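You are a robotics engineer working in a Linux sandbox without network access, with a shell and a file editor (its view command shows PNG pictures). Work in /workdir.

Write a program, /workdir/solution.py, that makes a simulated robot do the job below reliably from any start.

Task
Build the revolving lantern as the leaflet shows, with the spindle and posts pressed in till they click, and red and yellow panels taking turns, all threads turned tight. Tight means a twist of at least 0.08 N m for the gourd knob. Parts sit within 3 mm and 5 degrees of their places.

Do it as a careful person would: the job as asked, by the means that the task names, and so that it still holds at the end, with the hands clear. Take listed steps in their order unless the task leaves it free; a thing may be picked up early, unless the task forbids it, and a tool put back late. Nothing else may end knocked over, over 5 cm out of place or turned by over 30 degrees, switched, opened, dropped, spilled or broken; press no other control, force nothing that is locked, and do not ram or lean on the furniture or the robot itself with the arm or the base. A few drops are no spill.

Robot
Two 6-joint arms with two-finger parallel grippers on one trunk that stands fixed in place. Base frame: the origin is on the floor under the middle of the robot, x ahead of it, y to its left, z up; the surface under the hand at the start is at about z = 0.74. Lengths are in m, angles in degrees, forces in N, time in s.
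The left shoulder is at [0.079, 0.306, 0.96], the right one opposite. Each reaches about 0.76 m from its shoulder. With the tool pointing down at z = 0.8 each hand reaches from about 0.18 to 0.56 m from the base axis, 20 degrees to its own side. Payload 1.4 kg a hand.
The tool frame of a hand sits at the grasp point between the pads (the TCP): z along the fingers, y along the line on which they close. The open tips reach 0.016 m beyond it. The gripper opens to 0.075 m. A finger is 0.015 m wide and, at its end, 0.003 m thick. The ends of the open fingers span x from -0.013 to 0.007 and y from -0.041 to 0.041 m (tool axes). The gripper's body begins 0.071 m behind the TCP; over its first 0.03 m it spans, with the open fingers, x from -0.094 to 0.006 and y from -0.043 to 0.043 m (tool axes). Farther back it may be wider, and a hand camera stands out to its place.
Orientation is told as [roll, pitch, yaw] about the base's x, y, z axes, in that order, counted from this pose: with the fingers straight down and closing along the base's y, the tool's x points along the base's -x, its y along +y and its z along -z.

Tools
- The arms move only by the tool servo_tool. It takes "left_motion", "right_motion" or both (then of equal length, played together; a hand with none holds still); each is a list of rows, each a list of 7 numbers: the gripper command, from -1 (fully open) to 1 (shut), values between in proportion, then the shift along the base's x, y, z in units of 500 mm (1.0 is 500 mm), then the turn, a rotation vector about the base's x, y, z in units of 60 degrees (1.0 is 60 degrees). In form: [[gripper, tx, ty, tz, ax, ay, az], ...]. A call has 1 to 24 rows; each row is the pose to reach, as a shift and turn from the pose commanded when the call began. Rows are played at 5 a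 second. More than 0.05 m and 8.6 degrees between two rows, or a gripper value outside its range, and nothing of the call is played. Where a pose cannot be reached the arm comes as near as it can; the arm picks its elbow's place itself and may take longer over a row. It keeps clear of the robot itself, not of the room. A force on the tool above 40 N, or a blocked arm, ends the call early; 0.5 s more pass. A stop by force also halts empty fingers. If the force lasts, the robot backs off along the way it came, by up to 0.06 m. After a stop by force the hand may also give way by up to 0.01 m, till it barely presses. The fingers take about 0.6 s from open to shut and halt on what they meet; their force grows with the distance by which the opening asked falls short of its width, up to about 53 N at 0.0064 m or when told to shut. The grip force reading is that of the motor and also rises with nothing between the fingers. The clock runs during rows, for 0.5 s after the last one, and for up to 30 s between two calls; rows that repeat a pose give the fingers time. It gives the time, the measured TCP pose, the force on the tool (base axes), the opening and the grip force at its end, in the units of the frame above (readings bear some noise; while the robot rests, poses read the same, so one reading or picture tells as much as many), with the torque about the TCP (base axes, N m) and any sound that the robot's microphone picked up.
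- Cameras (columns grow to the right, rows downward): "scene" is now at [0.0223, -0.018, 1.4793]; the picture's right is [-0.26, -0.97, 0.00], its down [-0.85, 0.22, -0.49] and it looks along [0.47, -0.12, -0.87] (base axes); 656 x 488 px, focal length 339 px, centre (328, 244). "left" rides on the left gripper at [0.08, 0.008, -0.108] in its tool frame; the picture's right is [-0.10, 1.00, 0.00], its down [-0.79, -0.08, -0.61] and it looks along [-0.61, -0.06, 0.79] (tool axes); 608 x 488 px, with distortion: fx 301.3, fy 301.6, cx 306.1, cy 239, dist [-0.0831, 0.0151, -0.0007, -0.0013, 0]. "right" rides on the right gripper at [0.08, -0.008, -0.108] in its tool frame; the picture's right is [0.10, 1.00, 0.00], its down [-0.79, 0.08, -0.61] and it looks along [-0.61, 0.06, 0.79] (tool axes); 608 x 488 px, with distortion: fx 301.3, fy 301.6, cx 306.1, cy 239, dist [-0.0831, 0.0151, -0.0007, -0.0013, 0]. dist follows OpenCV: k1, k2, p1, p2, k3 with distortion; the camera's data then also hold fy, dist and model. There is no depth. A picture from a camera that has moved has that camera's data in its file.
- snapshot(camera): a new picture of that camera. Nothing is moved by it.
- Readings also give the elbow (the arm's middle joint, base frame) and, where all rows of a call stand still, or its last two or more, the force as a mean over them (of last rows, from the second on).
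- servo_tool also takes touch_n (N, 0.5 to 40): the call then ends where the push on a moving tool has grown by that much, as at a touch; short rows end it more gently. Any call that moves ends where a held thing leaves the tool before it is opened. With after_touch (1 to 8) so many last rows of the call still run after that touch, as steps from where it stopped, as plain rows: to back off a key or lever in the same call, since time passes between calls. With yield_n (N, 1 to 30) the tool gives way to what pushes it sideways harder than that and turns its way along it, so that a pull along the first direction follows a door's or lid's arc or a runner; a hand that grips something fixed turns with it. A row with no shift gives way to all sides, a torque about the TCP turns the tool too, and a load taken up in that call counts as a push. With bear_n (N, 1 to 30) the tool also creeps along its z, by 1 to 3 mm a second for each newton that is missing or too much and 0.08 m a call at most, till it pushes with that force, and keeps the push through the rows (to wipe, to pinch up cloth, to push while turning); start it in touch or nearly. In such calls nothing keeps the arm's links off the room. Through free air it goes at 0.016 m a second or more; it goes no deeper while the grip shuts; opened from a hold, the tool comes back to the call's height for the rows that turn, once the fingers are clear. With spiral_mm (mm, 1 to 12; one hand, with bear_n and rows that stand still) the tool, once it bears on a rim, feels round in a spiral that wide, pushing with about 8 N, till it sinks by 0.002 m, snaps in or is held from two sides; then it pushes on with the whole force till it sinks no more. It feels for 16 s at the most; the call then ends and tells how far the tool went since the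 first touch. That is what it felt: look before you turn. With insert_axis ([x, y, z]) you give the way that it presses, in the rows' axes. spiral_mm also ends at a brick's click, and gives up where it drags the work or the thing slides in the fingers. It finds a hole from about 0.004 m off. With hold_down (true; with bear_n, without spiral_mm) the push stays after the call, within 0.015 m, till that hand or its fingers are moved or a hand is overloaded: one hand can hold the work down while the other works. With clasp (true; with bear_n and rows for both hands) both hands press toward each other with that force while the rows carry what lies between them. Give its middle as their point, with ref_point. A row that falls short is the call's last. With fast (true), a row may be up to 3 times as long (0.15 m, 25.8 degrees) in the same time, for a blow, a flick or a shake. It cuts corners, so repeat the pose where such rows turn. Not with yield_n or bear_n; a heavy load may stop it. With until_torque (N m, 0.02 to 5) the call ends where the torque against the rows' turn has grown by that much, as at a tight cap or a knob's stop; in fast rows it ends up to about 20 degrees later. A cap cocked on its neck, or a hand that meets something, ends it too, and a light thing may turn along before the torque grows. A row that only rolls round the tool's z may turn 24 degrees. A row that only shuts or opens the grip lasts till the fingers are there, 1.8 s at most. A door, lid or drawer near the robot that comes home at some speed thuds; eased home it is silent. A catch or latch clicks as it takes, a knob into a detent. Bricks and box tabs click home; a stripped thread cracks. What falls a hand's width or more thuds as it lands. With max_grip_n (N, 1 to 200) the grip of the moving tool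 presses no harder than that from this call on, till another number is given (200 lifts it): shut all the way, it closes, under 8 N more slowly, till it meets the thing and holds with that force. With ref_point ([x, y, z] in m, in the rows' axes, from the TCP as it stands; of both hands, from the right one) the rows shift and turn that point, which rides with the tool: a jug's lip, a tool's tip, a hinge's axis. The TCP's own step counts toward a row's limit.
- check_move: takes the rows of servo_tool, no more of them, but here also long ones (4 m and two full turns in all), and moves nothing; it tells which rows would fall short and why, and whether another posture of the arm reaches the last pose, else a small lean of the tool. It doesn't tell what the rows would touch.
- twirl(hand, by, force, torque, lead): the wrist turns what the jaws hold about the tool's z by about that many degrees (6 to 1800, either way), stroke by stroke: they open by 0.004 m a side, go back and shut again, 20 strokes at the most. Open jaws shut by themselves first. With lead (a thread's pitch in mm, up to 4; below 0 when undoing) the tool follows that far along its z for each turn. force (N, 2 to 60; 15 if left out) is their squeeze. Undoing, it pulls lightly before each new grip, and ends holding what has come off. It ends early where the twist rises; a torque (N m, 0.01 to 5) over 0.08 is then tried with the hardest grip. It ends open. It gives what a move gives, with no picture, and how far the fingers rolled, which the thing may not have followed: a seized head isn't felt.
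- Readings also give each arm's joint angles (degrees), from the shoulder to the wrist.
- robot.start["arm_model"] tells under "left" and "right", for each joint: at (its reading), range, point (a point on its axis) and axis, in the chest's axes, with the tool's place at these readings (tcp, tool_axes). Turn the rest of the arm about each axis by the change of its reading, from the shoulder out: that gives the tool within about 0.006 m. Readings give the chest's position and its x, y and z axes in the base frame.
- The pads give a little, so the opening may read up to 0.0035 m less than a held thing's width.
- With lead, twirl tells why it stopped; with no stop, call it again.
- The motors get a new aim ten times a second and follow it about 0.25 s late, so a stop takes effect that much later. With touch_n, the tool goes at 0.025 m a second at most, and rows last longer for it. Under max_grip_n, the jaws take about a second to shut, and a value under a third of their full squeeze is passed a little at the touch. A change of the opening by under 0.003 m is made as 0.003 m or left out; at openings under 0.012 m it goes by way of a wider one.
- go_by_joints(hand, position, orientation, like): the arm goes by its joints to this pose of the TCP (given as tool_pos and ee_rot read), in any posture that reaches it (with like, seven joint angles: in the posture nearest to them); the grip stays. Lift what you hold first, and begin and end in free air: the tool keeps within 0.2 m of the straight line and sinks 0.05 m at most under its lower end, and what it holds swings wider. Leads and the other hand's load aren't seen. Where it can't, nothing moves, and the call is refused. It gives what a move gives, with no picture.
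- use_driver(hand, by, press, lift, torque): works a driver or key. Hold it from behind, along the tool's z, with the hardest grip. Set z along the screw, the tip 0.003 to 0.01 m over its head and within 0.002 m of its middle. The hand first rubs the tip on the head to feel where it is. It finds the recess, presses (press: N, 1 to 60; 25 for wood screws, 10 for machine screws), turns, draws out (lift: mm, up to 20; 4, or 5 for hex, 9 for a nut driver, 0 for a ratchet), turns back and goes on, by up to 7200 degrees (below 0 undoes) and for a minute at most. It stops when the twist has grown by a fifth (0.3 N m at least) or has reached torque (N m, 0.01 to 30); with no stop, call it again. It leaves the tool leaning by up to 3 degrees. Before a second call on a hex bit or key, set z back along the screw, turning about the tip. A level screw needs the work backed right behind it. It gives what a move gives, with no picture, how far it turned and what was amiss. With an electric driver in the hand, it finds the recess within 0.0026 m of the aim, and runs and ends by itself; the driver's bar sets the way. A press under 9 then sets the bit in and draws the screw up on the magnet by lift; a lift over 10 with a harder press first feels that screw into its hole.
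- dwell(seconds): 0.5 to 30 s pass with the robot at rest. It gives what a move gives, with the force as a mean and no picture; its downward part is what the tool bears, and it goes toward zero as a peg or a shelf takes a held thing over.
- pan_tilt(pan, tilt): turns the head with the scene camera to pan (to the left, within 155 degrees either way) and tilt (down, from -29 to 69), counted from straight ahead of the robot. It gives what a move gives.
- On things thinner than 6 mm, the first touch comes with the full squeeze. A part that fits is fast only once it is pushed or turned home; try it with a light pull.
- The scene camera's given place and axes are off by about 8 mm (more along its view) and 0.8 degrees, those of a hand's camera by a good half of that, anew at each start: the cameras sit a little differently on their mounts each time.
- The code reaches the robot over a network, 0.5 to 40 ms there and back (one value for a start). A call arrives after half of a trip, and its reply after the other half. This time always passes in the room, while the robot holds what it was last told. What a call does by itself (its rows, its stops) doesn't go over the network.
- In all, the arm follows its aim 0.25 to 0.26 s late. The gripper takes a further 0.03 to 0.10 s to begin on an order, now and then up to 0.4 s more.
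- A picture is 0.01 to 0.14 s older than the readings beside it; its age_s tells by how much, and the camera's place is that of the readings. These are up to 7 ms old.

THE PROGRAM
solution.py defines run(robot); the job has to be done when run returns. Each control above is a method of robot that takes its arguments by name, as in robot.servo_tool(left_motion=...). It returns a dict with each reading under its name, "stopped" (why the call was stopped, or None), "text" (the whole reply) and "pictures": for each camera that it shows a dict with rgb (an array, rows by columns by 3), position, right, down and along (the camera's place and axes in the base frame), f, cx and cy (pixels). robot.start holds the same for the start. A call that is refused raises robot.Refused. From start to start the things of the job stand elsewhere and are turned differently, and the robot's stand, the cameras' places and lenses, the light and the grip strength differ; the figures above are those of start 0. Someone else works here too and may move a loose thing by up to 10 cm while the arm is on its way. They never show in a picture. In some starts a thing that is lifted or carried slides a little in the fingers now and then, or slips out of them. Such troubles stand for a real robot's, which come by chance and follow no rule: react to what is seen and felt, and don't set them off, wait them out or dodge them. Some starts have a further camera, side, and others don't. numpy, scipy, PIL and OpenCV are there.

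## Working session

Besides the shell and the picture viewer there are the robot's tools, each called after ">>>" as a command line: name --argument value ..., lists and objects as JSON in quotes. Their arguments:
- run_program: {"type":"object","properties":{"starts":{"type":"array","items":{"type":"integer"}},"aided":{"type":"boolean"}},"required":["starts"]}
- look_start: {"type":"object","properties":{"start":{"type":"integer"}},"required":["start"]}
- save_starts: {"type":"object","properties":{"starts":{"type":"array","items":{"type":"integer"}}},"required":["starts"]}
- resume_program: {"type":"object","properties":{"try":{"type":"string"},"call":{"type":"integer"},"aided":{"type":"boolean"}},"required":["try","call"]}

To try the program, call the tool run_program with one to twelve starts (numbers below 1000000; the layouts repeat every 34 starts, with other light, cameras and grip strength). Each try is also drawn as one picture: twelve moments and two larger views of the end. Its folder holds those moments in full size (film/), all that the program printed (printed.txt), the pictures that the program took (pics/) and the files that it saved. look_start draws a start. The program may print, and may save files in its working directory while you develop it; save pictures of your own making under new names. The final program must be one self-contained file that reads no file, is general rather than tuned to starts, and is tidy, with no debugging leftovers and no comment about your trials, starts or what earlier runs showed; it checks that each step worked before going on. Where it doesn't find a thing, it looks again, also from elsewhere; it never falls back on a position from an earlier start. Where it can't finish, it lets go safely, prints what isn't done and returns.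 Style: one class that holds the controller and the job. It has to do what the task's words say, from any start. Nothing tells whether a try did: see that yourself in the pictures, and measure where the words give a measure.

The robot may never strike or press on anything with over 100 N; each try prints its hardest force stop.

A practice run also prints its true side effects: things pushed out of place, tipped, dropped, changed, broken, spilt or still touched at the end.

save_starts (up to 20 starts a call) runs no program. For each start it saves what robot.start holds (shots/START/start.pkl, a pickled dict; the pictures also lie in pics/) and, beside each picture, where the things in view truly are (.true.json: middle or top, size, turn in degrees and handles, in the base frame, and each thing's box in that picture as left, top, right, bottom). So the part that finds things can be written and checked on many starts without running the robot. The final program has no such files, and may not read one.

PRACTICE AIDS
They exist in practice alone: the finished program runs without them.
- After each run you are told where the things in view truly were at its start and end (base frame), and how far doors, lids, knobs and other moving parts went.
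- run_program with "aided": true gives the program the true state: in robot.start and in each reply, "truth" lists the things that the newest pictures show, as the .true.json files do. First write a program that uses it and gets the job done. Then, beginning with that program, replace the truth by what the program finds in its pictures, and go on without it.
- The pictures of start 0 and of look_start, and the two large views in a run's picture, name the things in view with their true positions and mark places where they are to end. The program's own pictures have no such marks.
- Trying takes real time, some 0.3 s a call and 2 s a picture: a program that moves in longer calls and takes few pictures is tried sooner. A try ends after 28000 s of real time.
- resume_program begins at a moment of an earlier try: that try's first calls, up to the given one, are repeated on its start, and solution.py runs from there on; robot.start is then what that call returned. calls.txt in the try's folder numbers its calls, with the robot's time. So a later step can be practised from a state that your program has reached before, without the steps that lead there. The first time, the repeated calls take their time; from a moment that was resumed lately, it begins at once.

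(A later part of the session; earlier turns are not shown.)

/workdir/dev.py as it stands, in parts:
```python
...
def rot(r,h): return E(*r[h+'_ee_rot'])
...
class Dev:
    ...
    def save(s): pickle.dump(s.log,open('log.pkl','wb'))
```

View /workdir/v/m.png

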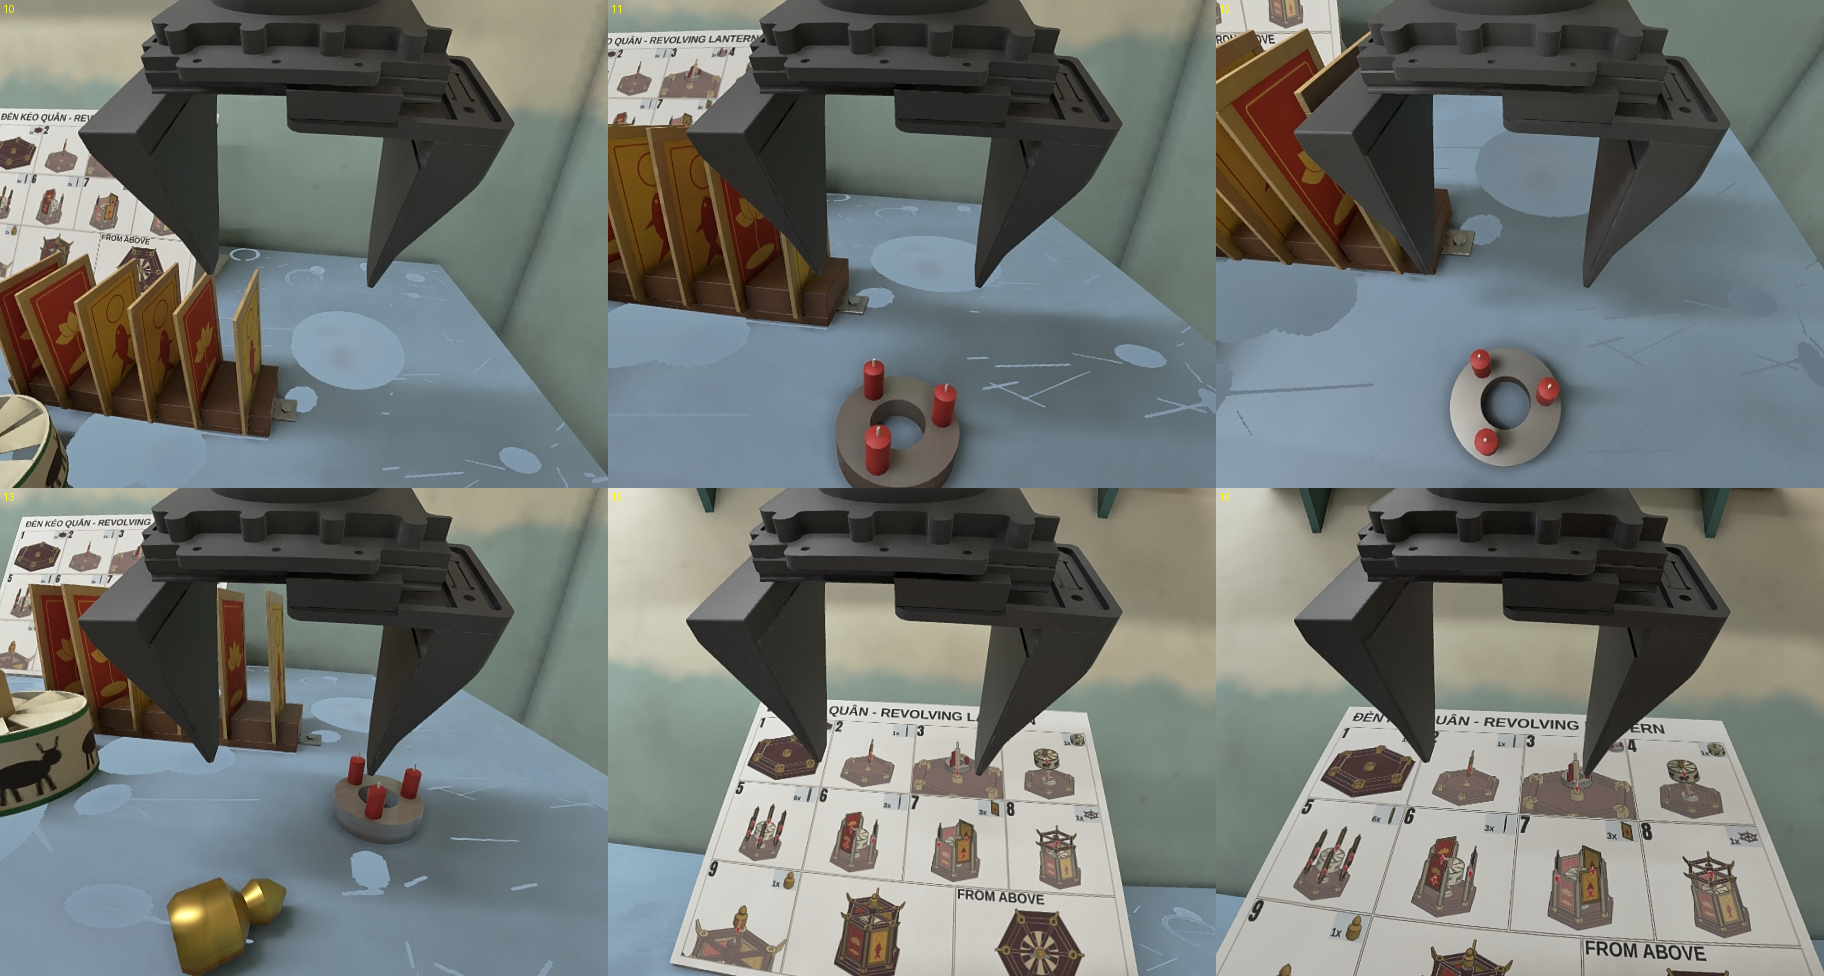

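```bash
cd /workdir; python3 -c "
import json,glob,pickle
for s in range(34):
    th={}
    for f in glob.glob(f'shots/{s}/pics/*.true.json'):
        for t in json.load(open(f))['things']:
            th.setdefault(t['name'],t)
    o=[]
    for n in ('lantern base','lantern spindle','lantern crown','candle ring','paper rotor','gourd knob','leaflet'):
        t=th.get(n)
        if t: o.append('%s %.3f %.3f y%.0f'%(n.split()[-1][:5],*t['centre'][:2],t['yaw'])+(' T%d'%t['tilt'] if t['tilt'] else '')+(' z%.3f %s'%(t['centre'][2],t['size']) if 'knob' in n else ''))
    print(s,' | '.join(o))
L=pickle.load(open('runs/004_start5/log.pkl','rb'))
seen=set()
for l in L:
    for t in l['truth']:
        if t['name'] not in seen: seen.add(t['name']);print(t)
"
```

```text
0 base 0.410 -0.150 y-90 | spind 0.515 0.010 y-90 | crown 0.359 0.176 y-82 | ring 0.417 -0.639 y-79 | rotor 0.289 -0.392 y-13
1 base 0.360 -0.050 y-90 | spind 0.465 0.110 y-90 | crown 0.291 0.271 y-100 | ring 0.401 -0.517 y-86 | rotor 0.321 -0.380 y-80
2 base 0.360 -0.050 y-90 | spind 0.465 0.110 y-90 | crown 0.273 0.228 y-97 | ring 0.241 -0.396 y41 | rotor 0.227 -0.249 y-80
3 base 0.305 -0.063 y-73 | spind 0.465 0.110 y-90 | crown 0.251 0.258 y-90 | ring 0.400 -0.490 y-37 | rotor 0.338 -0.287 y-79
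4 base 0.428 -0.115 y-172 | spind 0.465 0.060 y-90 | crown 0.291 0.229 y-92 | ring 0.411 -0.570 y-163 | rotor 0.331 -0.438 y-105
5 base 0.360 -0.050 y-90 | spind 0.465 0.110 y-90 | crown 0.275 0.251 y-101 | ring 0.350 -0.508 y12 | rotor 0.349 -0.254 y176
6 base 0.390 -0.083 y169 | spind 0.465 0.060 y-90 | crown 0.284 0.184 y-90 | ring 0.330 -0.444 y7 | rotor 0.328 -0.294 y-66
7 base 0.360 -0.050 y-90 | spind 0.465 0.110 y-90 | crown 0.260 0.246 y-93 | ring 0.406 -0.528 y-129 | rotor 0.247 -0.250 y-92
8 base 0.360 -0.050 y-90 | spind 0.465 0.110 y-90 | crown 0.263 0.235 y-87 | ring 0.259 -0.486 y-79 | rotor 0.322 -0.267 y71
9 base 0.427 -0.094 y-2 | spind 0.515 0.060 y-90 | crown 0.334 0.180 y-105 | ring 0.325 -0.423 y-76 | rotor 0.254 -0.273 y-88
10 base 0.454 -0.004 y-164 | spind 0.515 0.160 y-90 | crown 0.350 0.276 y-100 | ring 0.290 -0.442 y8 | rotor 0.342 -0.320 y-34
11 base 0.360 -0.050 y-90 | spind 0.465 0.110 y-90 | crown 0.281 0.252 y-99 | ring 0.465 -0.540 y-9 | rotor 0.280 -0.252 y105
12 base 0.397 -0.165 y-178 | spind 0.465 0.010 y-90 | crown 0.264 0.135 y-87 | ring 0.303 -0.631 y132 | rotor 0.450 -0.668 y-64
13 base 0.360 -0.050 y-90 | spind 0.465 0.110 y-90 | crown 0.256 0.227 y-89 | ring 0.389 -0.503 y113 | rotor 0.300 -0.239 y-94
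14 base 0.410 -0.050 y-90 | spind 0.515 0.110 y-90 | crown 0.307 0.210 y-90 | ring 0.587 -0.149 y-170 | rotor 0.309 -0.257 y-83
15 base 0.370 -0.110 y2 | spind 0.465 0.060 y-90 | crown 0.293 0.188 y-88 | ring 0.402 -0.579 y-138 | rotor 0.268 -0.331 y-5
16 base 0.412 -0.039 y-90 | spind 0.515 0.110 y-90 | crown 0.330 0.267 y-91 | ring 0.262 -0.489 y-158 | rotor 0.313 -0.309 y-69
17 base 0.410 -0.050 y-90 | spind 0.515 0.110 y-90 | crown 0.334 0.245 y-77 | ring 0.595 -0.090 y-153 | rotor 0.324 -0.237 y90
18 base 0.366 0.020 y94 | spind 0.515 0.160 y-90 | crown 0.373 0.317 y-91 | ring 0.355 -0.517 y122 | rotor 0.328 -0.226 y-168
19 base 0.360 -0.150 y-90 | spind 0.465 0.010 y-90 | crown 0.320 0.146 y-87 | ring 0.332 -0.482 y-103 | rotor 0.244 -0.340 y-91
20 base 0.380 -0.036 y85 | spind 0.465 0.110 y-90 | crown 0.311 0.282 y-94 | ring 0.364 -0.452 y-41 | rotor 0.259 -0.250 y-92
21 base 0.353 0.009 y179 | spind 0.515 0.160 y-90 | crown 0.364 0.327 y-88 | ring 0.626 -0.410 y-111 | rotor 0.321 -0.355 y90
22 base 0.410 -0.050 y-90 | spind 0.515 0.110 y-90 | crown 0.361 0.258 y-95 | ring 0.387 -0.434 y110 | rotor 0.360 -0.248 y-107
23 base 0.360 -0.050 y-90 | spind 0.465 0.110 y-90 | crown 0.285 0.241 y-89 | rotor 0.283 -0.270 y2
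24 base 0.358 -0.045 y79 | spind 0.515 0.110 y-90 | crown 0.343 0.270 y-105 | ring 0.682 -0.390 y104 | rotor 0.356 -0.271 y-77
25 base 0.380 -0.008 y-81 | spind 0.515 0.160 y-90 | crown 0.346 0.318 y-101 | ring 0.307 -0.364 y60 | rotor 0.352 -0.230 y164
26 base 0.396 -0.013 y103 | spind 0.515 0.160 y-90 | crown 0.337 0.306 y-79 | ring 0.603 -0.469 y158 | rotor 0.284 -0.269 y-89
27 base 0.360 -0.050 y-90 | spind 0.465 0.110 y-90 | crown 0.307 0.228 y-95 | ring 0.326 -0.497 y-90 | rotor 0.272 -0.270 y-100
28 base 0.377 -0.033 y89 | spind 0.465 0.110 y-90 | crown 0.267 0.250 y-96 | ring 0.313 -0.436 y-93 | rotor 0.277 -0.243 y55
29 base 0.410 -0.060 y9 | spind 0.465 0.110 y-90 | crown 0.304 0.264 y-93 | ring 0.357 -0.393 y116 | rotor 0.295 -0.260 y101
30 base 0.405 0.058 y-163 | spind 0.515 0.210 y-90 | crown 0.305 0.329 y-91 | ring 0.603 -0.225 y-29 | rotor 0.326 -0.239 y15
31 base 0.434 -0.004 y113 | spind 0.515 0.160 y-90 | crown 0.349 0.310 y-84 | ring 0.433 -0.461 y-37 | rotor 0.343 -0.272 y-30
32 base 0.287 -0.092 y15 | spind 0.465 0.060 y-90 | crown 0.276 0.222 y-79 | ring 0.437 -0.560 y121 | rotor 0.306 -0.436 y8
33 base 0.377 0.011 y-96 | spind 0.515 0.160 y-90 | crown 0.336 0.315 y-84 | ring 0.380 -0.399 y63 | rotor 0.329 -0.242 y-18
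{'name': 'lantern base', 'centre': [0.36, -0.05, 0.756], 'size': [0.232, 0.201, 0.033], 'yaw': -90.0, 'tilt': 0, 'foot_top_z': [0.74, 0.773]}
{'name': 'candle ring', 'centre': [0.35, -0.508, 0.756], 'size': [0.056, 0.056, 0.032], 'yaw': 12.0, 'tilt': 0, 'foot_top_z': [0.74, 0.772]}
{'name': 'paper rotor', 'centre': [0.349, -0.254, 0.778], 'size': [0.104, 0.104, 0.077], 'yaw': 176.0, 'tilt': 0, 'foot_top_z': [0.74, 0.817]}
{'name': 'red lantern panel', 'centre': [0.46, -0.222, 0.81], 'size': [0.078, 0.003, 0.124], 'yaw': 0.0, 'tilt': 2, 'foot_top_z': [0.748, 0.872]}
{'name': 'yellow lantern panel', 'centre': [0.46, -0.306, 0.81], 'size': [0.078, 0.003, 0.124], 'yaw': 0.0, 'tilt': 2, 'foot_top_z': [0.748, 0.872]}
{'name': 'lantern crown', 'centre': [0.275, 0.251, 0.762], 'size': [0.24, 0.211, 0.044], 'yaw': -101.0, 'tilt': 0, 'foot_top_z': [0.74, 0.784]}
{'name': 'lantern spindle', 'centre': [0.465, 0.11, 0.806], 'size': [0.012, 0.012, 0.125], 'yaw': -90.0, 'tilt': 0, 'foot_top_z': [0.744, 0.869]}
{'name': 'grooved post', 'centre': [0.465, 0.35, 0.824], 'size': [0.018, 0.021, 0.156], 'yaw': -90.0, 'tilt': 0, 'foot_top_z': [0.746, 0.902]}
```

```bash
cd /workdir; python3 - <<'E'
from PIL import Image
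ims=[]
for s in range(10,34):
    import pickle,numpy as np,cv2
    d=pickle.load(open(f'shots/{s}/start.pkl','rb'));p=d['pictures']['scene']
    # rectify to the table plane
    xs=np.arange(0.80,0.10,-0.002);ys=np.arange(0.50,-0.80,-0.002)
    X,Y=np.meshgrid(xs,ys,indexing='ij');P=np.stack([X,Y,0*X+0.75],-1)-p['position']
    z=P@p['along'];u=p['cx']+p['f']*(P@p['right'])/z;v=p['cy']+p['f']*(P@p['down'])/z
    im=cv2.remap(p['rgb'],u.astype('f4'),v.astype('f4'),cv2.INTER_CUBIC)
    cv2.putText(im,str(s),(5,20),0,0.7,(255,255,0),2)
    ims.append(im)
M=np.vstack([np.hstack(ims[i*3:i*3+3]) for i in range(8)])
Image.fromarray(M[:len(M)//2]).save('v/m.png');Image.fromarray(M[len(M)//2:]).save('v/m1.png')
E
```

```text
(no output)
```

View /workdir/v/m.png

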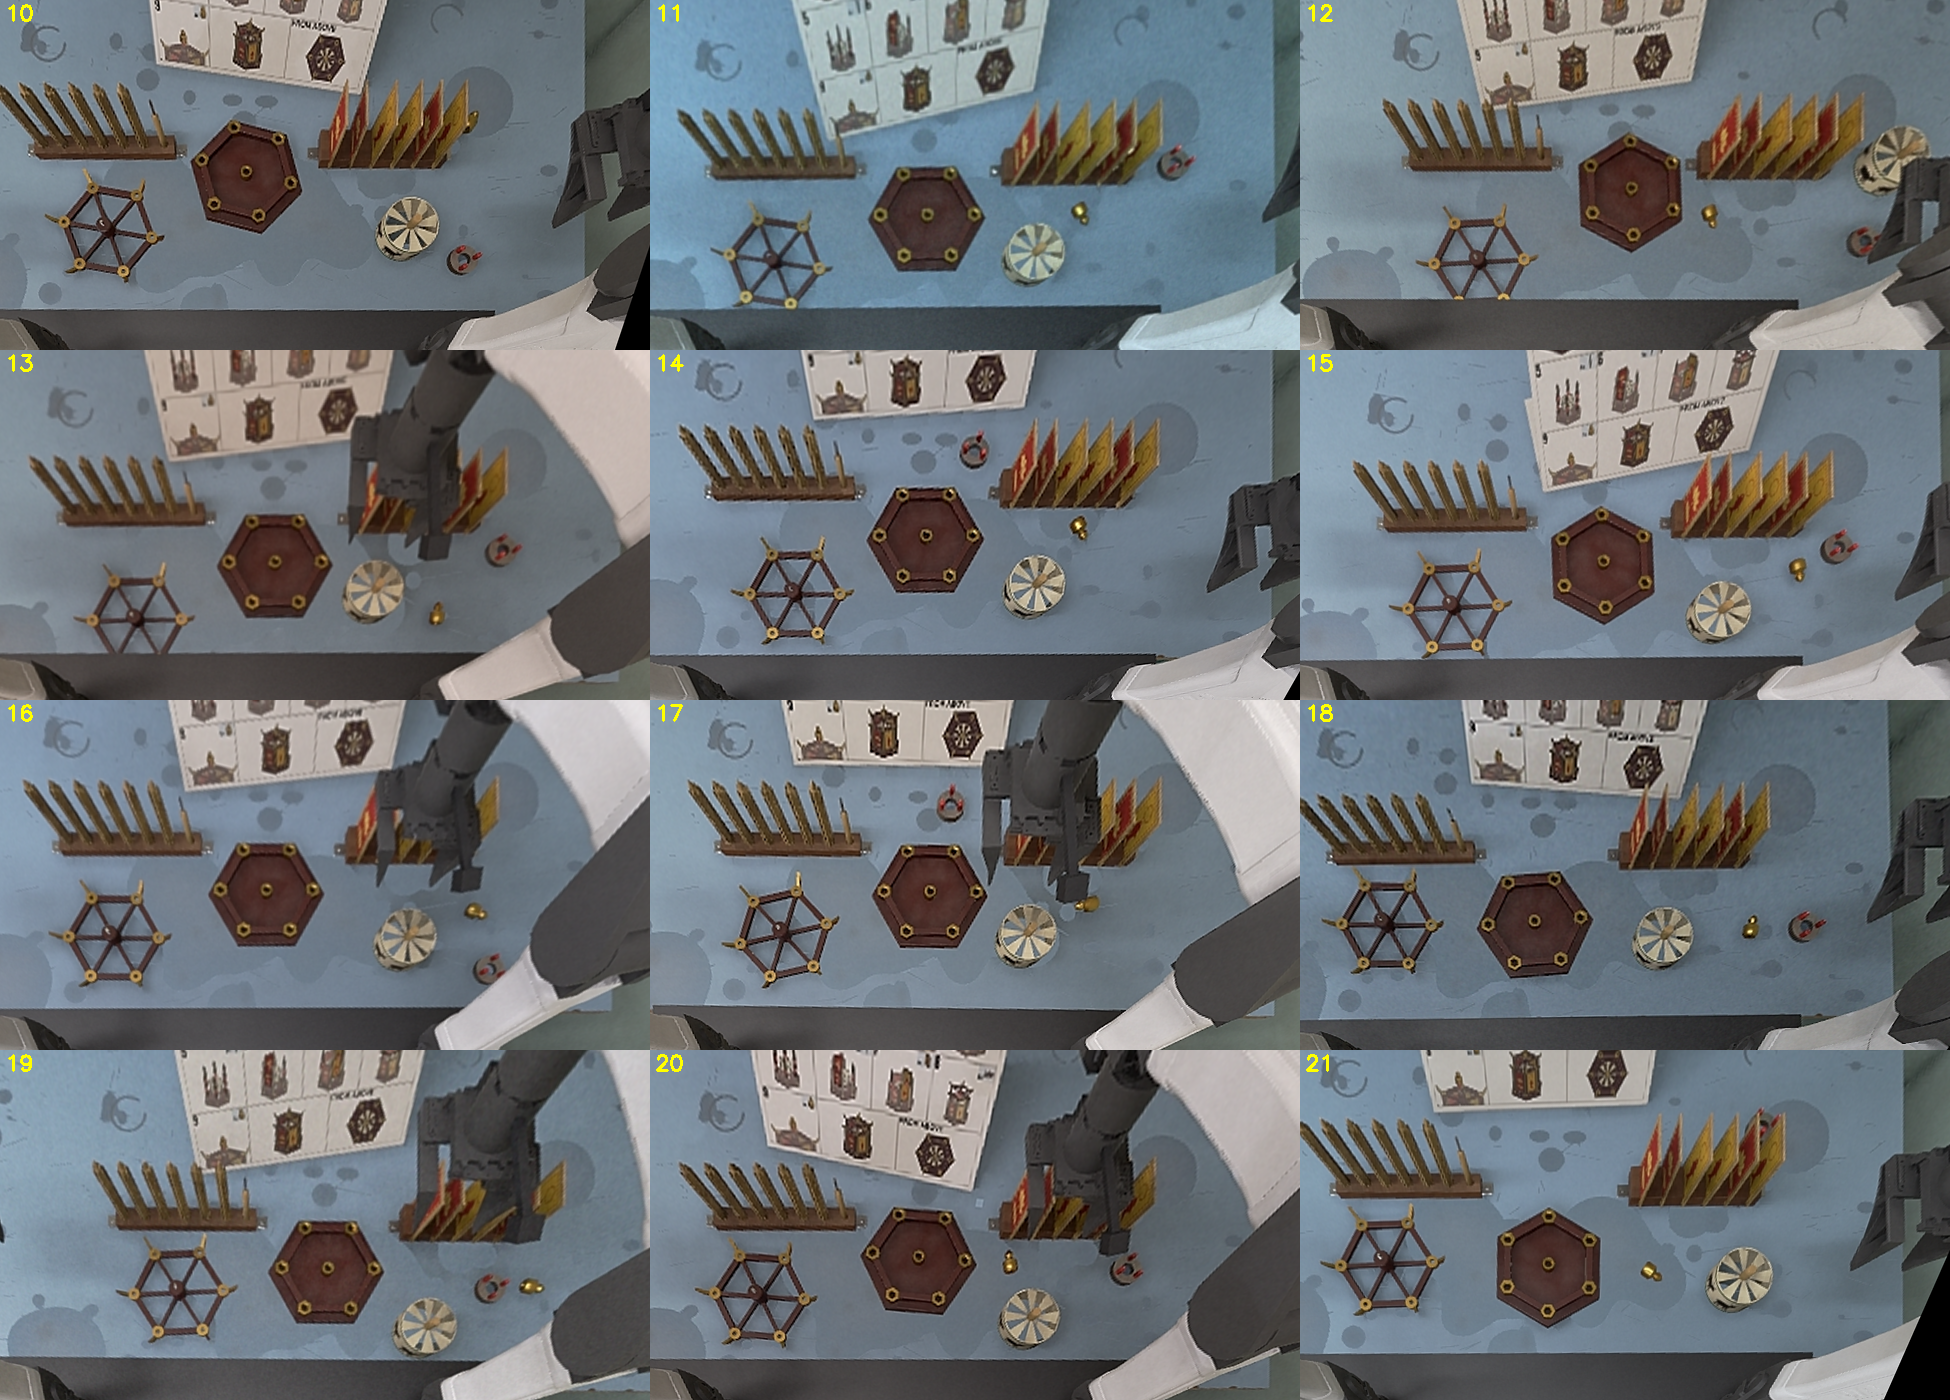

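```bash
cd /workdir; python3 -c "
from PIL import Image
i=Image.open('v/m1.png');i.resize((1500,1077),Image.LANCZOS).save('v/m.png')"
```

```text
(no output)
```

View /workdir/v/m.png

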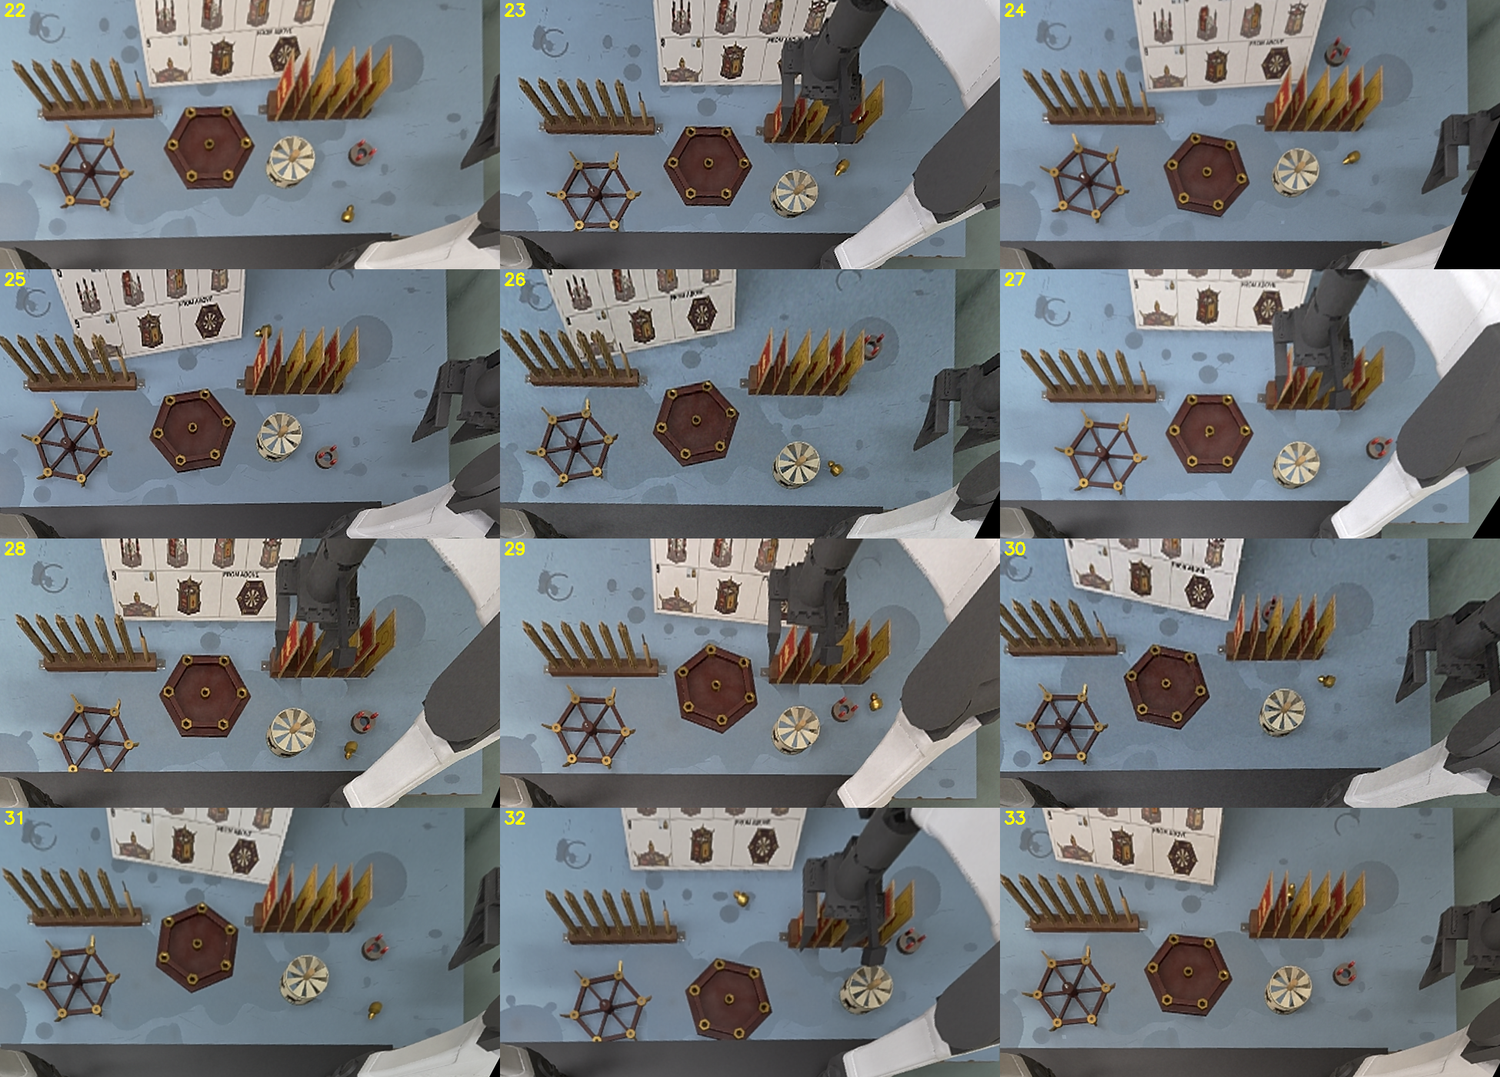

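```bash
cd /workdir; cat > k1.py <<'E'
import pickle,numpy as np
from scipy.spatial.transform import Rotation as Rot
from dev import *
def fk(m,q):
    R=np.eye(3);t=np.zeros(3);out=[]
    for a,p,ax,qq in zip(m['at'],m['point'],m['axis'],q):
        ax=np.array(ax,float);p=np.array(p)
        out.append((R@p+t,R@ax))
        if not ax.any(): continue
        Rj=Rot.from_rotvec(ax/np.linalg.norm(ax)*np.radians(qq-a)).as_matrix()
        t=R@(p-Rj@p)+t;R=R@Rj
    return R@m['tcp']+t,R@np.array(m['tool_axes']).T,out
for s in (0,5,7):
  d=pickle.load(open(f'shots/{s}/start.pkl','rb'))
  for h in('left','right'):
    p,R,o=fk(d['arm_model'][h],[0,0,0,90,90,90,0])
    print(s,h,p,R.round(3).tolist())
    if s==5:
        for x in o: print('   ',x)
d=pickle.load(open(f'shots/5/start.pkl','rb'))
L=pickle.load(open('runs/004_start5/log.pkl','rb'))
for l in L[::3]:
    h=l['cam'];r=l['r']
    p,R,o=fk(d['arm_model'][h],r[h+'_joint angles'])
    Rr=rot(r,h);pic=l['pic']
    Rc=np.array([pic['right'],pic['down'],pic['along']]).T
    print(h,(p+r['chest position']-r[h+'_tool_pos'])*1000,np.degrees(Rot.from_matrix(R@Rr.T).as_rotvec()).round(2),Rr.T@(pic['position']-r[h+'_tool_pos']),np.degrees(Rot.from_matrix(Rr.T@Rc).as_rotvec()).round(2))
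E
python3 k1.py
```

```text
0 left [0.281  0.3    0.0838] [[-1.0, -0.0, -0.0], [-0.0, 1.0, -0.0], [0.0, -0.0, -1.0]]
0 right [ 0.281  -0.3     0.0837] [[-1.0, 0.0, 0.0], [0.0, 1.0, -0.0], [-0.0, -0.0, -1.0]]
5 left [0.281  0.3    0.0838] [[-1.0, -0.0, 0.0], [0.0, 1.0, -0.0], [-0.0, -0.0, -1.0]]
    (array([ 0.06  ,  0.3   , -0.0409]), array([ 0.,  0., -1.]))
    (array([0.08  , 0.2999, 0.    ]), array([0.0001, 1.    , 0.    ]))
    (array([0.08  , 0.2999, 0.    ]), array([0., 0., 0.]))
    (array([0.08 , 0.3  , 0.264]), array([0.0001, 1.    , 0.    ]))
    (array([0.325, 0.3  , 0.324]), array([ 0.0001,  1.    , -0.    ]))
    (array([0.3645, 0.2999, 0.2501]), array([ 1.    , -0.0001,  0.0001]))
    (array([0.3249, 0.3   , 0.2147]), array([-0.0002,  0.    ,  1.    ]))
5 right [ 0.281  -0.3     0.0837] [[-1.0, -0.0, -0.0], [0.0, 1.0, -0.0], [0.0, -0.0, -1.0]]
    (array([ 0.06  , -0.3   , -0.0409]), array([0., 0., 1.]))
    (array([ 0.08, -0.3 ,  0.  ]), array([-0.,  1.,  0.]))
    (array([ 0.08, -0.3 ,  0.  ]), array([0., 0., 0.]))
    (array([ 0.08  , -0.2999,  0.264 ]), array([-0.,  1., -0.]))
    (array([ 0.325, -0.3  ,  0.324]), array([-0.,  1.,  0.]))
    (array([ 0.3645, -0.3   ,  0.25  ]), array([-0.9999, -0.    ,  0.0001]))
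    (array([ 0.325 , -0.3   ,  0.2147]), array([-0.0001, -0.    , -1.    ]))
7 left [0.281  0.3    0.0837] [[-1.0, -0.0, 0.0], [-0.0, 1.0, 0.0], [-0.0, 0.0, -1.0]]
7 right [ 0.2811 -0.3     0.0837] [[-1.0, -0.0, 0.0], [0.0, 1.0, 0.0], [-0.0, 0.0, -1.0]]
right [ 0.0564 -0.1896 -0.4853] [-0.05  0.04 -0.1 ] [ 0.0804 -0.0072 -0.1076] [-30.58 -27.77  81.12]
right [ 0.1791 -0.0892 -0.0523] [ 0.04  0.05 -0.07] [ 0.0806 -0.0075 -0.1077] [-30.59 -27.64  81.12]
right [ 0.3083  0.1331 -0.1516] [-0.01  0.01  0.1 ] [ 0.0802 -0.0076 -0.1075] [-30.53 -27.71  81.1 ]
right [ 0.3422  0.0508 -0.0646] [-0.   -0.09 -0.  ] [ 0.0808 -0.0075 -0.1077] [-30.58 -27.77  81.12]
right [ 0.2067 -0.0649 -0.1889] [ 0.02 -0.02  0.01] [ 0.0804 -0.0075 -0.108 ] [-30.57 -27.75  81.09]
right [-0.2305  0.1764 -0.6255] [-0.    0.13  0.09] [ 0.0804 -0.0075 -0.1084] [-30.55 -27.69  81.14]
left [-0.0456 -0.0645  0.1525] [-0.04  0.01  0.1 ] [ 0.0806  0.0082 -0.1083] [-28.44 -31.34  91.8 ]
left [ 0.3105 -0.2215 -0.0408] [-0.06 -0.06 -0.  ] [ 0.0803  0.0085 -0.1078] [-28.45 -31.42  91.8 ]
left [-0.041  -0.1364 -0.1586] [0.01 0.06 0.01] [ 0.0801  0.0083 -0.108 ] [-28.37 -31.34  91.77]
left [ 0.5348  0.2002 -0.106 ] [ 0.06 -0.04  0.09] [ 0.08    0.0082 -0.108 ] [-28.51 -31.35  91.79]
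```

```bash
cd /workdir; cat > kin.py <<'E'
import numpy as np
from scipy.spatial.transform import Rotation as Rot
R0=np.diag([-1.,1,-1])
def Rz(a): c,s=np.cos(a),np.sin(a); return np.array([[c,-s,0],[s,c,0],[0,0,1]])
def Ry(a): c,s=np.cos(a),np.sin(a); return np.array([[c,0,s],[0,1,0],[-s,0,c]])
def Rx(a): c,s=np.cos(a),np.sin(a); return np.array([[1,0,0],[0,c,-s],[0,s,c]])
LO=np.array([-148,-88,2,-88,2,-118.]);HI=np.array([173,118,175,88,178,118.])
def fk(h,q):
    s=1 if h=='left' else -1
    q=np.radians(q);R=Rz(-s*q[0]);p=np.array([.06,.3*s,.96])+R@[.02,0,0]
    R=R@Ry(q[1]);p=p+R@[0,0,.264]
    R=R@Ry(q[2]-np.pi/2);p=p+R@[.245,0,.06]
    R=R@Ry(q[3]-np.pi/2);p=p+R@[0,0,-.074]
    R=R@Rx(s*(q[4]-np.pi/2))@Rz(s*q[5]);p=p+R@[-.044,0,-.1663]
    return p,R@R0
def ik(h,p,R):
    s=1 if h=='left' else -1
    M=R@R0;w=np.array(p)-M@[-.044,0,-.1663]-[.06,.3*s,.96]
    a=np.arctan2(w[1],w[0]);M=Rz(-a)@M
    phi=np.arctan2(M[0,2],M[2,2]);b=-np.arcsin(M[1,2]);c=np.arctan2(M[1,0],M[1,1])
    x=np.hypot(w[0],w[1])-.02+.074*np.sin(phi);z=w[2]+.074*np.cos(phi)
    l1,l2=.264,np.hypot(.245,.06);cs=(x*x+z*z-l1*l1-l2*l2)/(2*l1*l2)
    if abs(cs)>1: return None
    e=np.arccos(cs);q2=np.arctan2(x,z)-np.arctan2(l2*np.sin(e),l1+l2*np.cos(e));q4=e+np.arctan2(.06,.245)
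    return np.degrees([-s*a,q2,q4,phi-q2-q4+np.pi,s*b+np.pi/2,s*c])
def margin(h,p,R):
    q=ik(h,p,R)
    if q is None: return -99
    return min((q-LO).min(),(HI-q).min(),q[2]-25)
def tool(yaw,pitch=0,roll=0): return Rz(np.radians(yaw))@Ry(np.radians(pitch))@Rx(np.radians(roll))@R0
if __name__=='__main__':
    for h in('left','right'):
        q=[20,30,80,50,70,40];print(ik(h,*fk(h,q)))
    print(fk('right',[-35.2,8.7,142.3,5.3,74.2,-32.0])[0],'0.3133, -0.4505, 0.8006')
    print(fk('left',[37.9,4.8,139.7,1.8,113.0,31.2])[0],'0.3495, 0.1301, 0.8411')
    print('max radial from J1 (margin 3deg)')
    for yaw in (0,30,60,90,110):
      for pit in (10,0,-10,-20,-30,-45):
        o=[]
        for z in (.75,.8,.86,.9,.94,.98,1.0,1.02,1.05):
            rs=[r for r in np.arange(.1,.8,.005) if margin('right',[.06+r,-.3,z],tool(yaw,pit))>3]
            o.append('%.2f-%.3f'%(rs[0],rs[-1]) if rs else '    -     ')
        print('yaw',yaw,'pit',pit,'\t',' '.join(o))
E
python3 kin.py
```

```text
[20. 30. 80. 50. 70. 40.]
[20. 30. 80. 50. 70. 40.]
[ 0.31311127 -0.45059363  0.80067715] 0.3133, -0.4505, 0.8006
[0.34966105 0.13026251 0.84124635] 0.3495, 0.1301, 0.8411
max radial from J1 (margin 3deg)
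yaw 0 pit 10 	 0.10-0.445 0.10-0.440 0.10-0.410 0.10-0.385 0.10-0.340 0.12-0.255     -          -          -     
yaw 0 pit 0 	 0.10-0.485 0.10-0.480 0.10-0.465 0.10-0.445 0.10-0.415 0.10-0.365 0.12-0.330 0.20-0.255     -     
yaw 0 pit -10 	 0.12-0.525 0.10-0.520 0.10-0.505 0.10-0.495 0.10-0.475 0.10-0.445 0.10-0.425 0.12-0.395 0.19-0.330
yaw 0 pit -20 	 0.16-0.570 0.12-0.565 0.10-0.550 0.10-0.540 0.10-0.520 0.10-0.500 0.10-0.485 0.10-0.475 0.13-0.440
yaw 0 pit -30 	 0.20-0.610 0.18-0.605 0.10-0.595 0.10-0.585 0.10-0.565 0.10-0.545 0.10-0.535 0.10-0.520 0.10-0.500
yaw 0 pit -45 	 0.26-0.670 0.25-0.665 0.14-0.660 0.12-0.650 0.10-0.635 0.10-0.620 0.10-0.610 0.10-0.595 0.10-0.580
yaw 30 pit 10 	 0.10-0.455 0.10-0.450 0.10-0.425 0.10-0.395 0.10-0.355 0.12-0.275     -          -          -     
yaw 30 pit 0 	 0.10-0.490 0.10-0.485 0.10-0.470 0.10-0.450 0.10-0.420 0.10-0.370 0.13-0.335 0.20-0.260     -     
yaw 30 pit -10 	 0.12-0.525 0.10-0.520 0.10-0.510 0.10-0.495 0.10-0.475 0.10-0.440 0.10-0.420 0.13-0.390 0.21-0.310
yaw 30 pit -20 	 0.15-0.565 0.11-0.560 0.10-0.545 0.10-0.530 0.10-0.515 0.10-0.495 0.10-0.480 0.11-0.460 0.15-0.425
yaw 30 pit -30 	 0.19-0.600 0.16-0.595 0.10-0.585 0.10-0.570 0.10-0.555 0.10-0.535 0.10-0.520 0.11-0.510 0.13-0.485
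yaw 30 pit -45 	 0.23-0.650 0.22-0.650 0.10-0.640 0.10-0.630 0.11-0.615 0.12-0.595 0.12-0.585 0.13-0.575 0.14-0.555
yaw 60 pit 10 	 0.10-0.480 0.10-0.475 0.10-0.460 0.10-0.435 0.10-0.395 0.12-0.330 0.20-0.260     -          -     
yaw 60 pit 0 	 0.10-0.505 0.10-0.500 0.10-0.485 0.10-0.465 0.10-0.435 0.10-0.385 0.14-0.350 0.22-0.275     -     
yaw 60 pit -10 	 0.12-0.530 0.10-0.520 0.10-0.510 0.10-0.495 0.10-0.470 0.10-0.430 0.12-0.400 0.16-0.365     -     
yaw 60 pit -20 	 0.13-0.550 0.10-0.545 0.10-0.530 0.10-0.515 0.10-0.500 0.10-0.465 0.13-0.445 0.15-0.415 0.22-0.345
yaw 60 pit -30 	 0.14-0.570 0.10-0.565 0.10-0.550 0.10-0.535 0.10-0.520 0.12-0.500 0.14-0.480 0.16-0.460 0.21-0.415
yaw 60 pit -45 	 0.12-0.595 0.12-0.590 0.12-0.580 0.12-0.570 0.13-0.555 0.15-0.535 0.17-0.520 0.19-0.510 0.22-0.485
yaw 90 pit 10 	 0.10-0.525 0.10-0.520 0.10-0.505 0.10-0.485 0.10-0.455 0.13-0.405 0.17-0.370 0.25-0.285     -     
yaw 90 pit 0 	 0.11-0.525 0.10-0.520 0.10-0.510 0.10-0.485 0.10-0.455 0.12-0.405 0.16-0.370 0.24-0.295     -     
yaw 90 pit -10 	 0.12-0.530 0.10-0.525 0.10-0.510 0.10-0.485 0.10-0.455 0.13-0.405 0.17-0.365     -          -     
yaw 90 pit -20 	 0.11-0.530 0.10-0.520 0.10-0.505 0.10-0.485 0.10-0.450 0.15-0.395 0.20-0.350     -          -     
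yaw 90 pit -30 	 0.12-0.525 0.12-0.520 0.12-0.500 0.12-0.475 0.13-0.440 0.19-0.375     -          -          -     
yaw 90 pit -45 	 0.27-0.510 0.27-0.505 0.27-0.480 0.27-0.450 0.27-0.400     -          -          -          -     
yaw 110 pit 10 	 0.12-0.555 0.10-0.550 0.10-0.535 0.10-0.520 0.10-0.495 0.13-0.455 0.17-0.425 0.21-0.385     -     
yaw 110 pit 0 	 0.13-0.540 0.10-0.535 0.10-0.525 0.10-0.505 0.10-0.470 0.14-0.425 0.18-0.385 0.25-0.310     -     
yaw 110 pit -10 	 0.12-0.530 0.10-0.525 0.10-0.505 0.10-0.480 0.10-0.440 0.16-0.380 0.23-0.315     -          -     
yaw 110 pit -20 	 0.23-0.515 0.23-0.505 0.23-0.480 0.23-0.445 0.23-0.400 0.23-0.290     -          -          -     
yaw 110 pit -30 	     -          -          -          -          -          -          -          -          -     
yaw 110 pit -45 	     -          -          -          -          -          -          -          -          -     
```

```bash
cd /workdir; python3 - <<'E'
import pickle
from PIL import Image
L=pickle.load(open('runs/004_start5/log.pkl','rb'))
def c(i,b,s=4): return Image.fromarray(L[i]['pic']['rgb']).rotate(180).crop(b).resize(((b[2]-b[0])*s,(b[3]-b[1])*s),Image.BICUBIC)
M=Image.new('RGB',(1800,1240))
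M.paste(c(4,(250,250,490,488),3),(0,0))
M.paste(c(24,(170,230,440,380)),(720,0))
M.paste(c(26,(170,110,380,320),3),(720,605))
M.paste(c(21,(240,235,480,340),3),(0,720))
M.paste(c(26,(430,260,570,400),3),(1360,605))
M.save('v/m.png')
E
```

```text
(no output)
```

View /workdir/v/m.png

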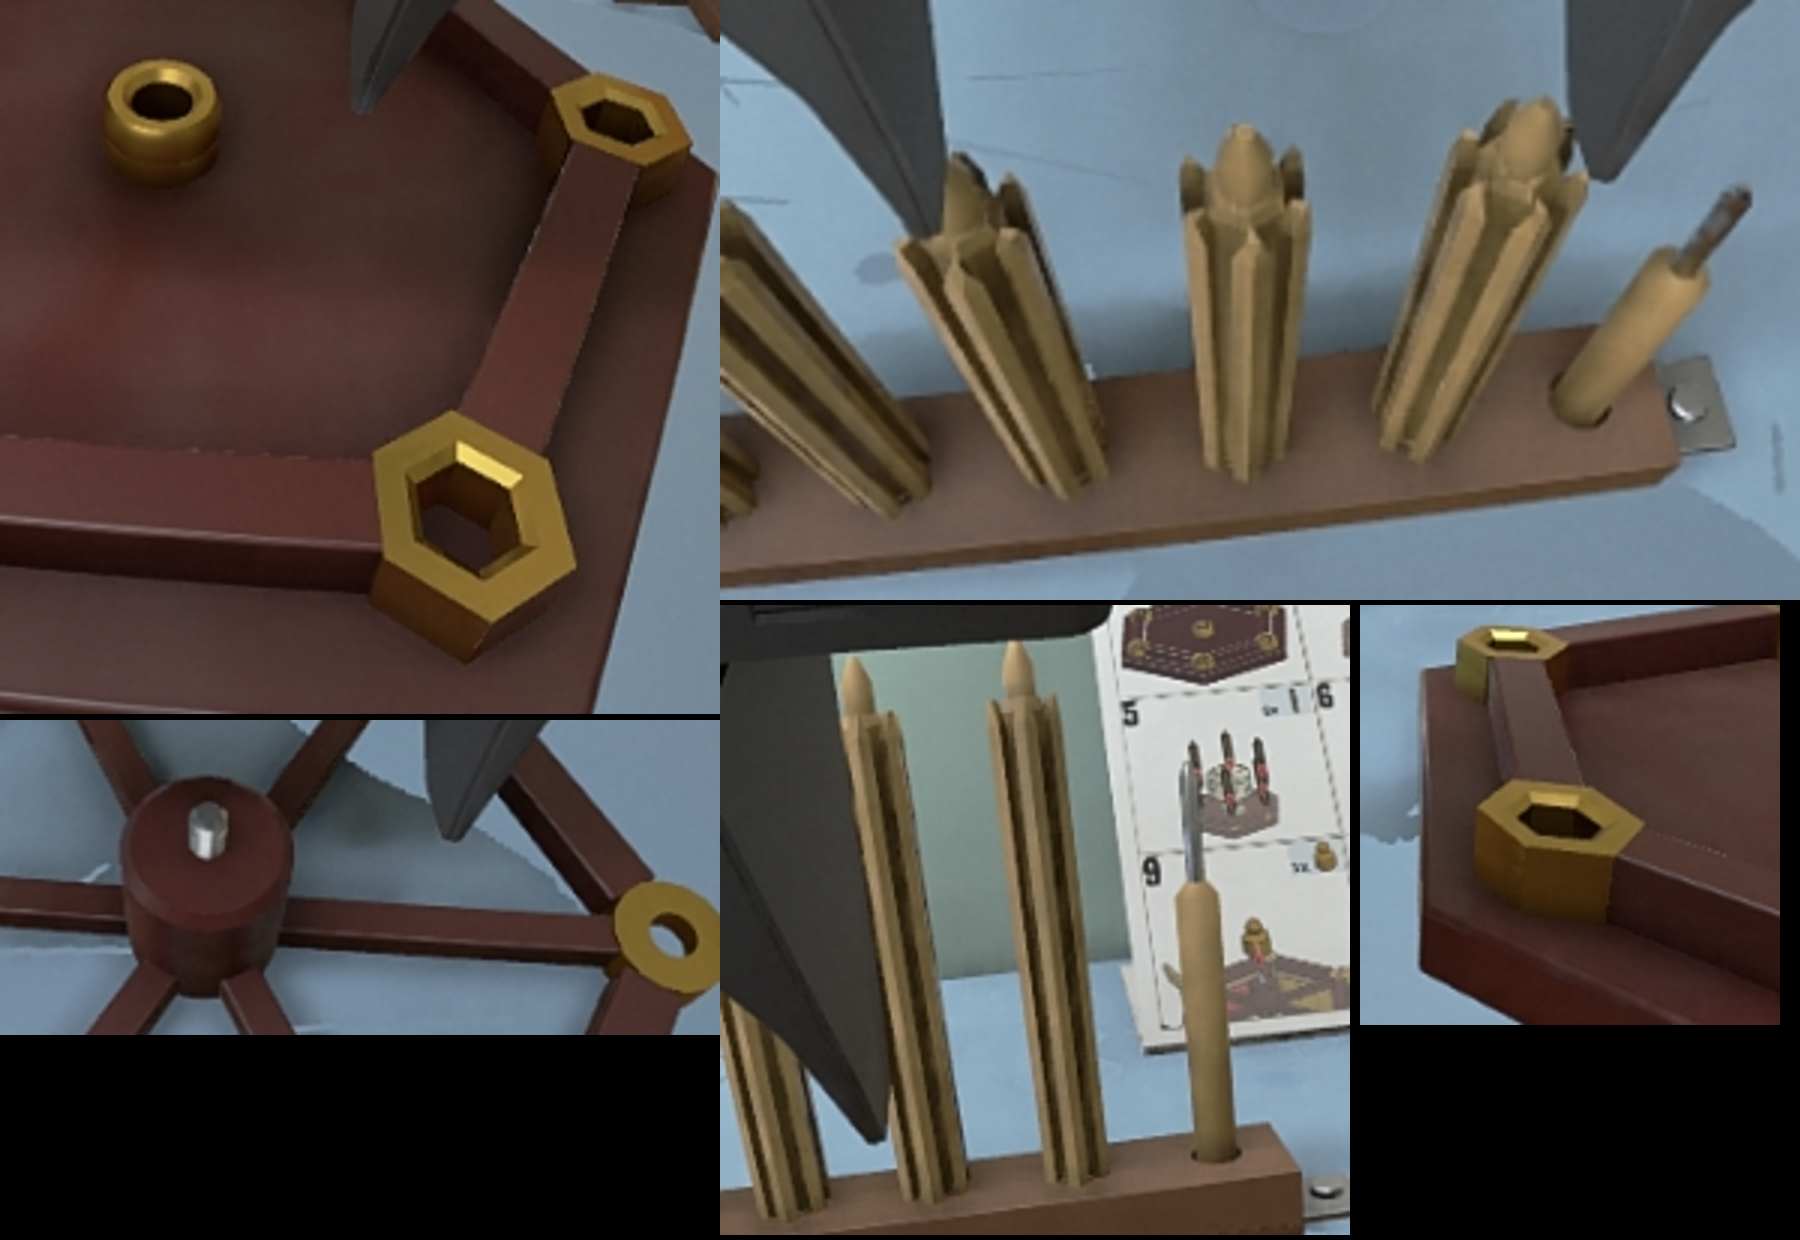

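```bash
cd /workdir; python3 - <<'E'
import pickle,numpy as np
L=pickle.load(open('runs/004_start5/log.pkl','rb'))
def c(n,i,*pts):
    im=L[i]['pic']['rgb'][::-1,::-1].astype(float)
    o=[]
    for x,y in pts:
        v=im[y-1:y+2,x-1:x+2].reshape(-1,3).mean(0);l=np.log(v+10)
        o.append('%s (%.2f %.2f %.2f)'%(v.round().astype(int).tolist(),l[0]-l[1],l[1]-l[2],l.mean()))
    print(n,' '.join(o))
c('table',4,(60,350),(520,400),(300,190));c('table',19,(60,250),(500,450));c('table',12,(450,400),(100,400))
c('maroon',4,(300,370),(300,410),(300,425),(300,460));c('maroon',2,(300,440),(350,290))
c('gold',4,(385,410),(395,458),(303,300),(470,295));c('gold',2,(155,340))
c('finger',4,(150,200),(200,200),(400,200),(450,170),(300,75))
c('tan',26,(333,240),(280,200),(288,290),(272,200));c('tan',24,(301,270),(400,320))
c('rack',26,(250,310),(250,322));c('rack',6,(330,240))
c('red',4,(520,130));c('yellow',7,(470,310));c('frame',6,(575,270))
c('ring',11,(250,420),(320,460),(300,412));c('ring',12,(245,410));c('candle',11,(268,460))
c('rotor',6,(215,385),(280,402),(283,335))
c('knob',13,(220,420),(190,450),(270,415))
c('leaflet',4,(300,165));c('wall',4,(550,60))
E
```

```text
table [126, 143, 157] (-0.12 -0.09 5.02) [119, 137, 150] (-0.13 -0.09 4.98) [111, 131, 146] (-0.15 -0.10 4.93)
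table [146, 175, 194] (-0.17 -0.10 5.20) [115, 135, 153] (-0.15 -0.12 4.97)
table [112, 130, 141] (-0.14 -0.08 4.92) [138, 159, 175] (-0.13 -0.10 5.11)
maroon [87, 56, 52] (0.38 0.08 4.30) [88, 53, 49] (0.45 0.07 4.27) [99, 70, 68] (0.31 0.02 4.48) [81, 60, 58] (0.26 0.03 4.32)
maroon [138, 125, 125] (0.09 -0.00 4.94) [87, 59, 54] (0.33 0.07 4.33)
gold [99, 75, 27] (0.24 0.84 4.25) [62, 36, 15] (0.45 0.63 3.77) [73, 47, 16] (0.39 0.79 3.90) [115, 86, 34] (0.26 0.78 4.39)
gold [182, 156, 83] (0.14 0.58 4.97)
finger [45, 42, 40] (0.05 0.05 3.95) [40, 37, 35] (0.05 0.06 3.85) [62, 62, 60] (0.00 0.02 4.27) [46, 44, 43] (0.02 0.03 3.99) [44, 42, 40] (0.04 0.03 3.95)
tan [126, 107, 73] (0.16 0.35 4.70) [85, 74, 48] (0.13 0.37 4.34) [115, 97, 63] (0.16 0.37 4.60) [83, 69, 42] (0.17 0.41 4.28)
tan [151, 125, 85] (0.17 0.35 4.85) [134, 112, 79] (0.17 0.31 4.75)
rack [102, 82, 65] (0.20 0.21 4.52) [78, 54, 37] (0.32 0.32 4.16)
rack [49, 34, 22] (0.30 0.33 3.78)
red [154, 76, 54] (0.64 0.30 4.57)
yellow [110, 92, 59] (0.16 0.39 4.54)
frame [130, 108, 71] (0.17 0.38 4.70)
ring [105, 98, 90] (0.06 0.07 4.68) [106, 98, 91] (0.07 0.07 4.69) [63, 58, 54] (0.07 0.06 4.22)
ring [183, 180, 173] (0.02 0.04 5.24)
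candle [109, 36, 33] (0.95 0.07 4.12)
rotor [97, 87, 60] (0.10 0.33 4.50) [118, 134, 142] (-0.12 -0.06 4.95) [204, 195, 163] (0.04 0.17 5.28)
knob [144, 116, 54] (0.20 0.68 4.68) [106, 88, 35] (0.17 0.78 4.38) [102, 96, 45] (0.06 0.66 4.46)
leaflet [190, 187, 180] (0.01 0.04 5.28)
wall [116, 131, 121] (-0.11 0.07 4.88)
```

```bash
cd /workdir; cat > zoom.py <<'E'
from PIL import Image, ImageDraw
import numpy as np
def zoom(rgb,b,s=4,rot=True,gamma=1.0,grid=20):
    a=np.asarray(rgb)
    if gamma!=1: a=(255*(a/255.)**gamma).astype('u1')
    im=Image.fromarray(a)
    if rot: im=im.rotate(180)
    im=im.crop(b).resize(((b[2]-b[0])*s,(b[3]-b[1])*s),Image.BICUBIC)
    d=ImageDraw.Draw(im)
    if grid:
        for x in range((b[0]//grid+1)*grid,b[2],grid):
            X=(x-b[0]+.5)*s; d.line([(X,0),(X,8)],fill='yellow'); d.text((X-8,9),str(x),fill='yellow')
        for y in range((b[1]//grid+1)*grid,b[3],grid):
            Y=(y-b[1]+.5)*s; d.line([(0,Y),(8,Y)],fill='yellow'); d.text((10,Y-5),str(y),fill='yellow')
    return im
E
python3 - <<'E'
import pickle
from zoom import *
L=pickle.load(open('runs/004_start5/log.pkl','rb'))
zoom(L[16]['pic']['rgb'],(60,0,540,300),3,gamma=0.6).save('v/m.png')
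E
```

```text
(no output)
```

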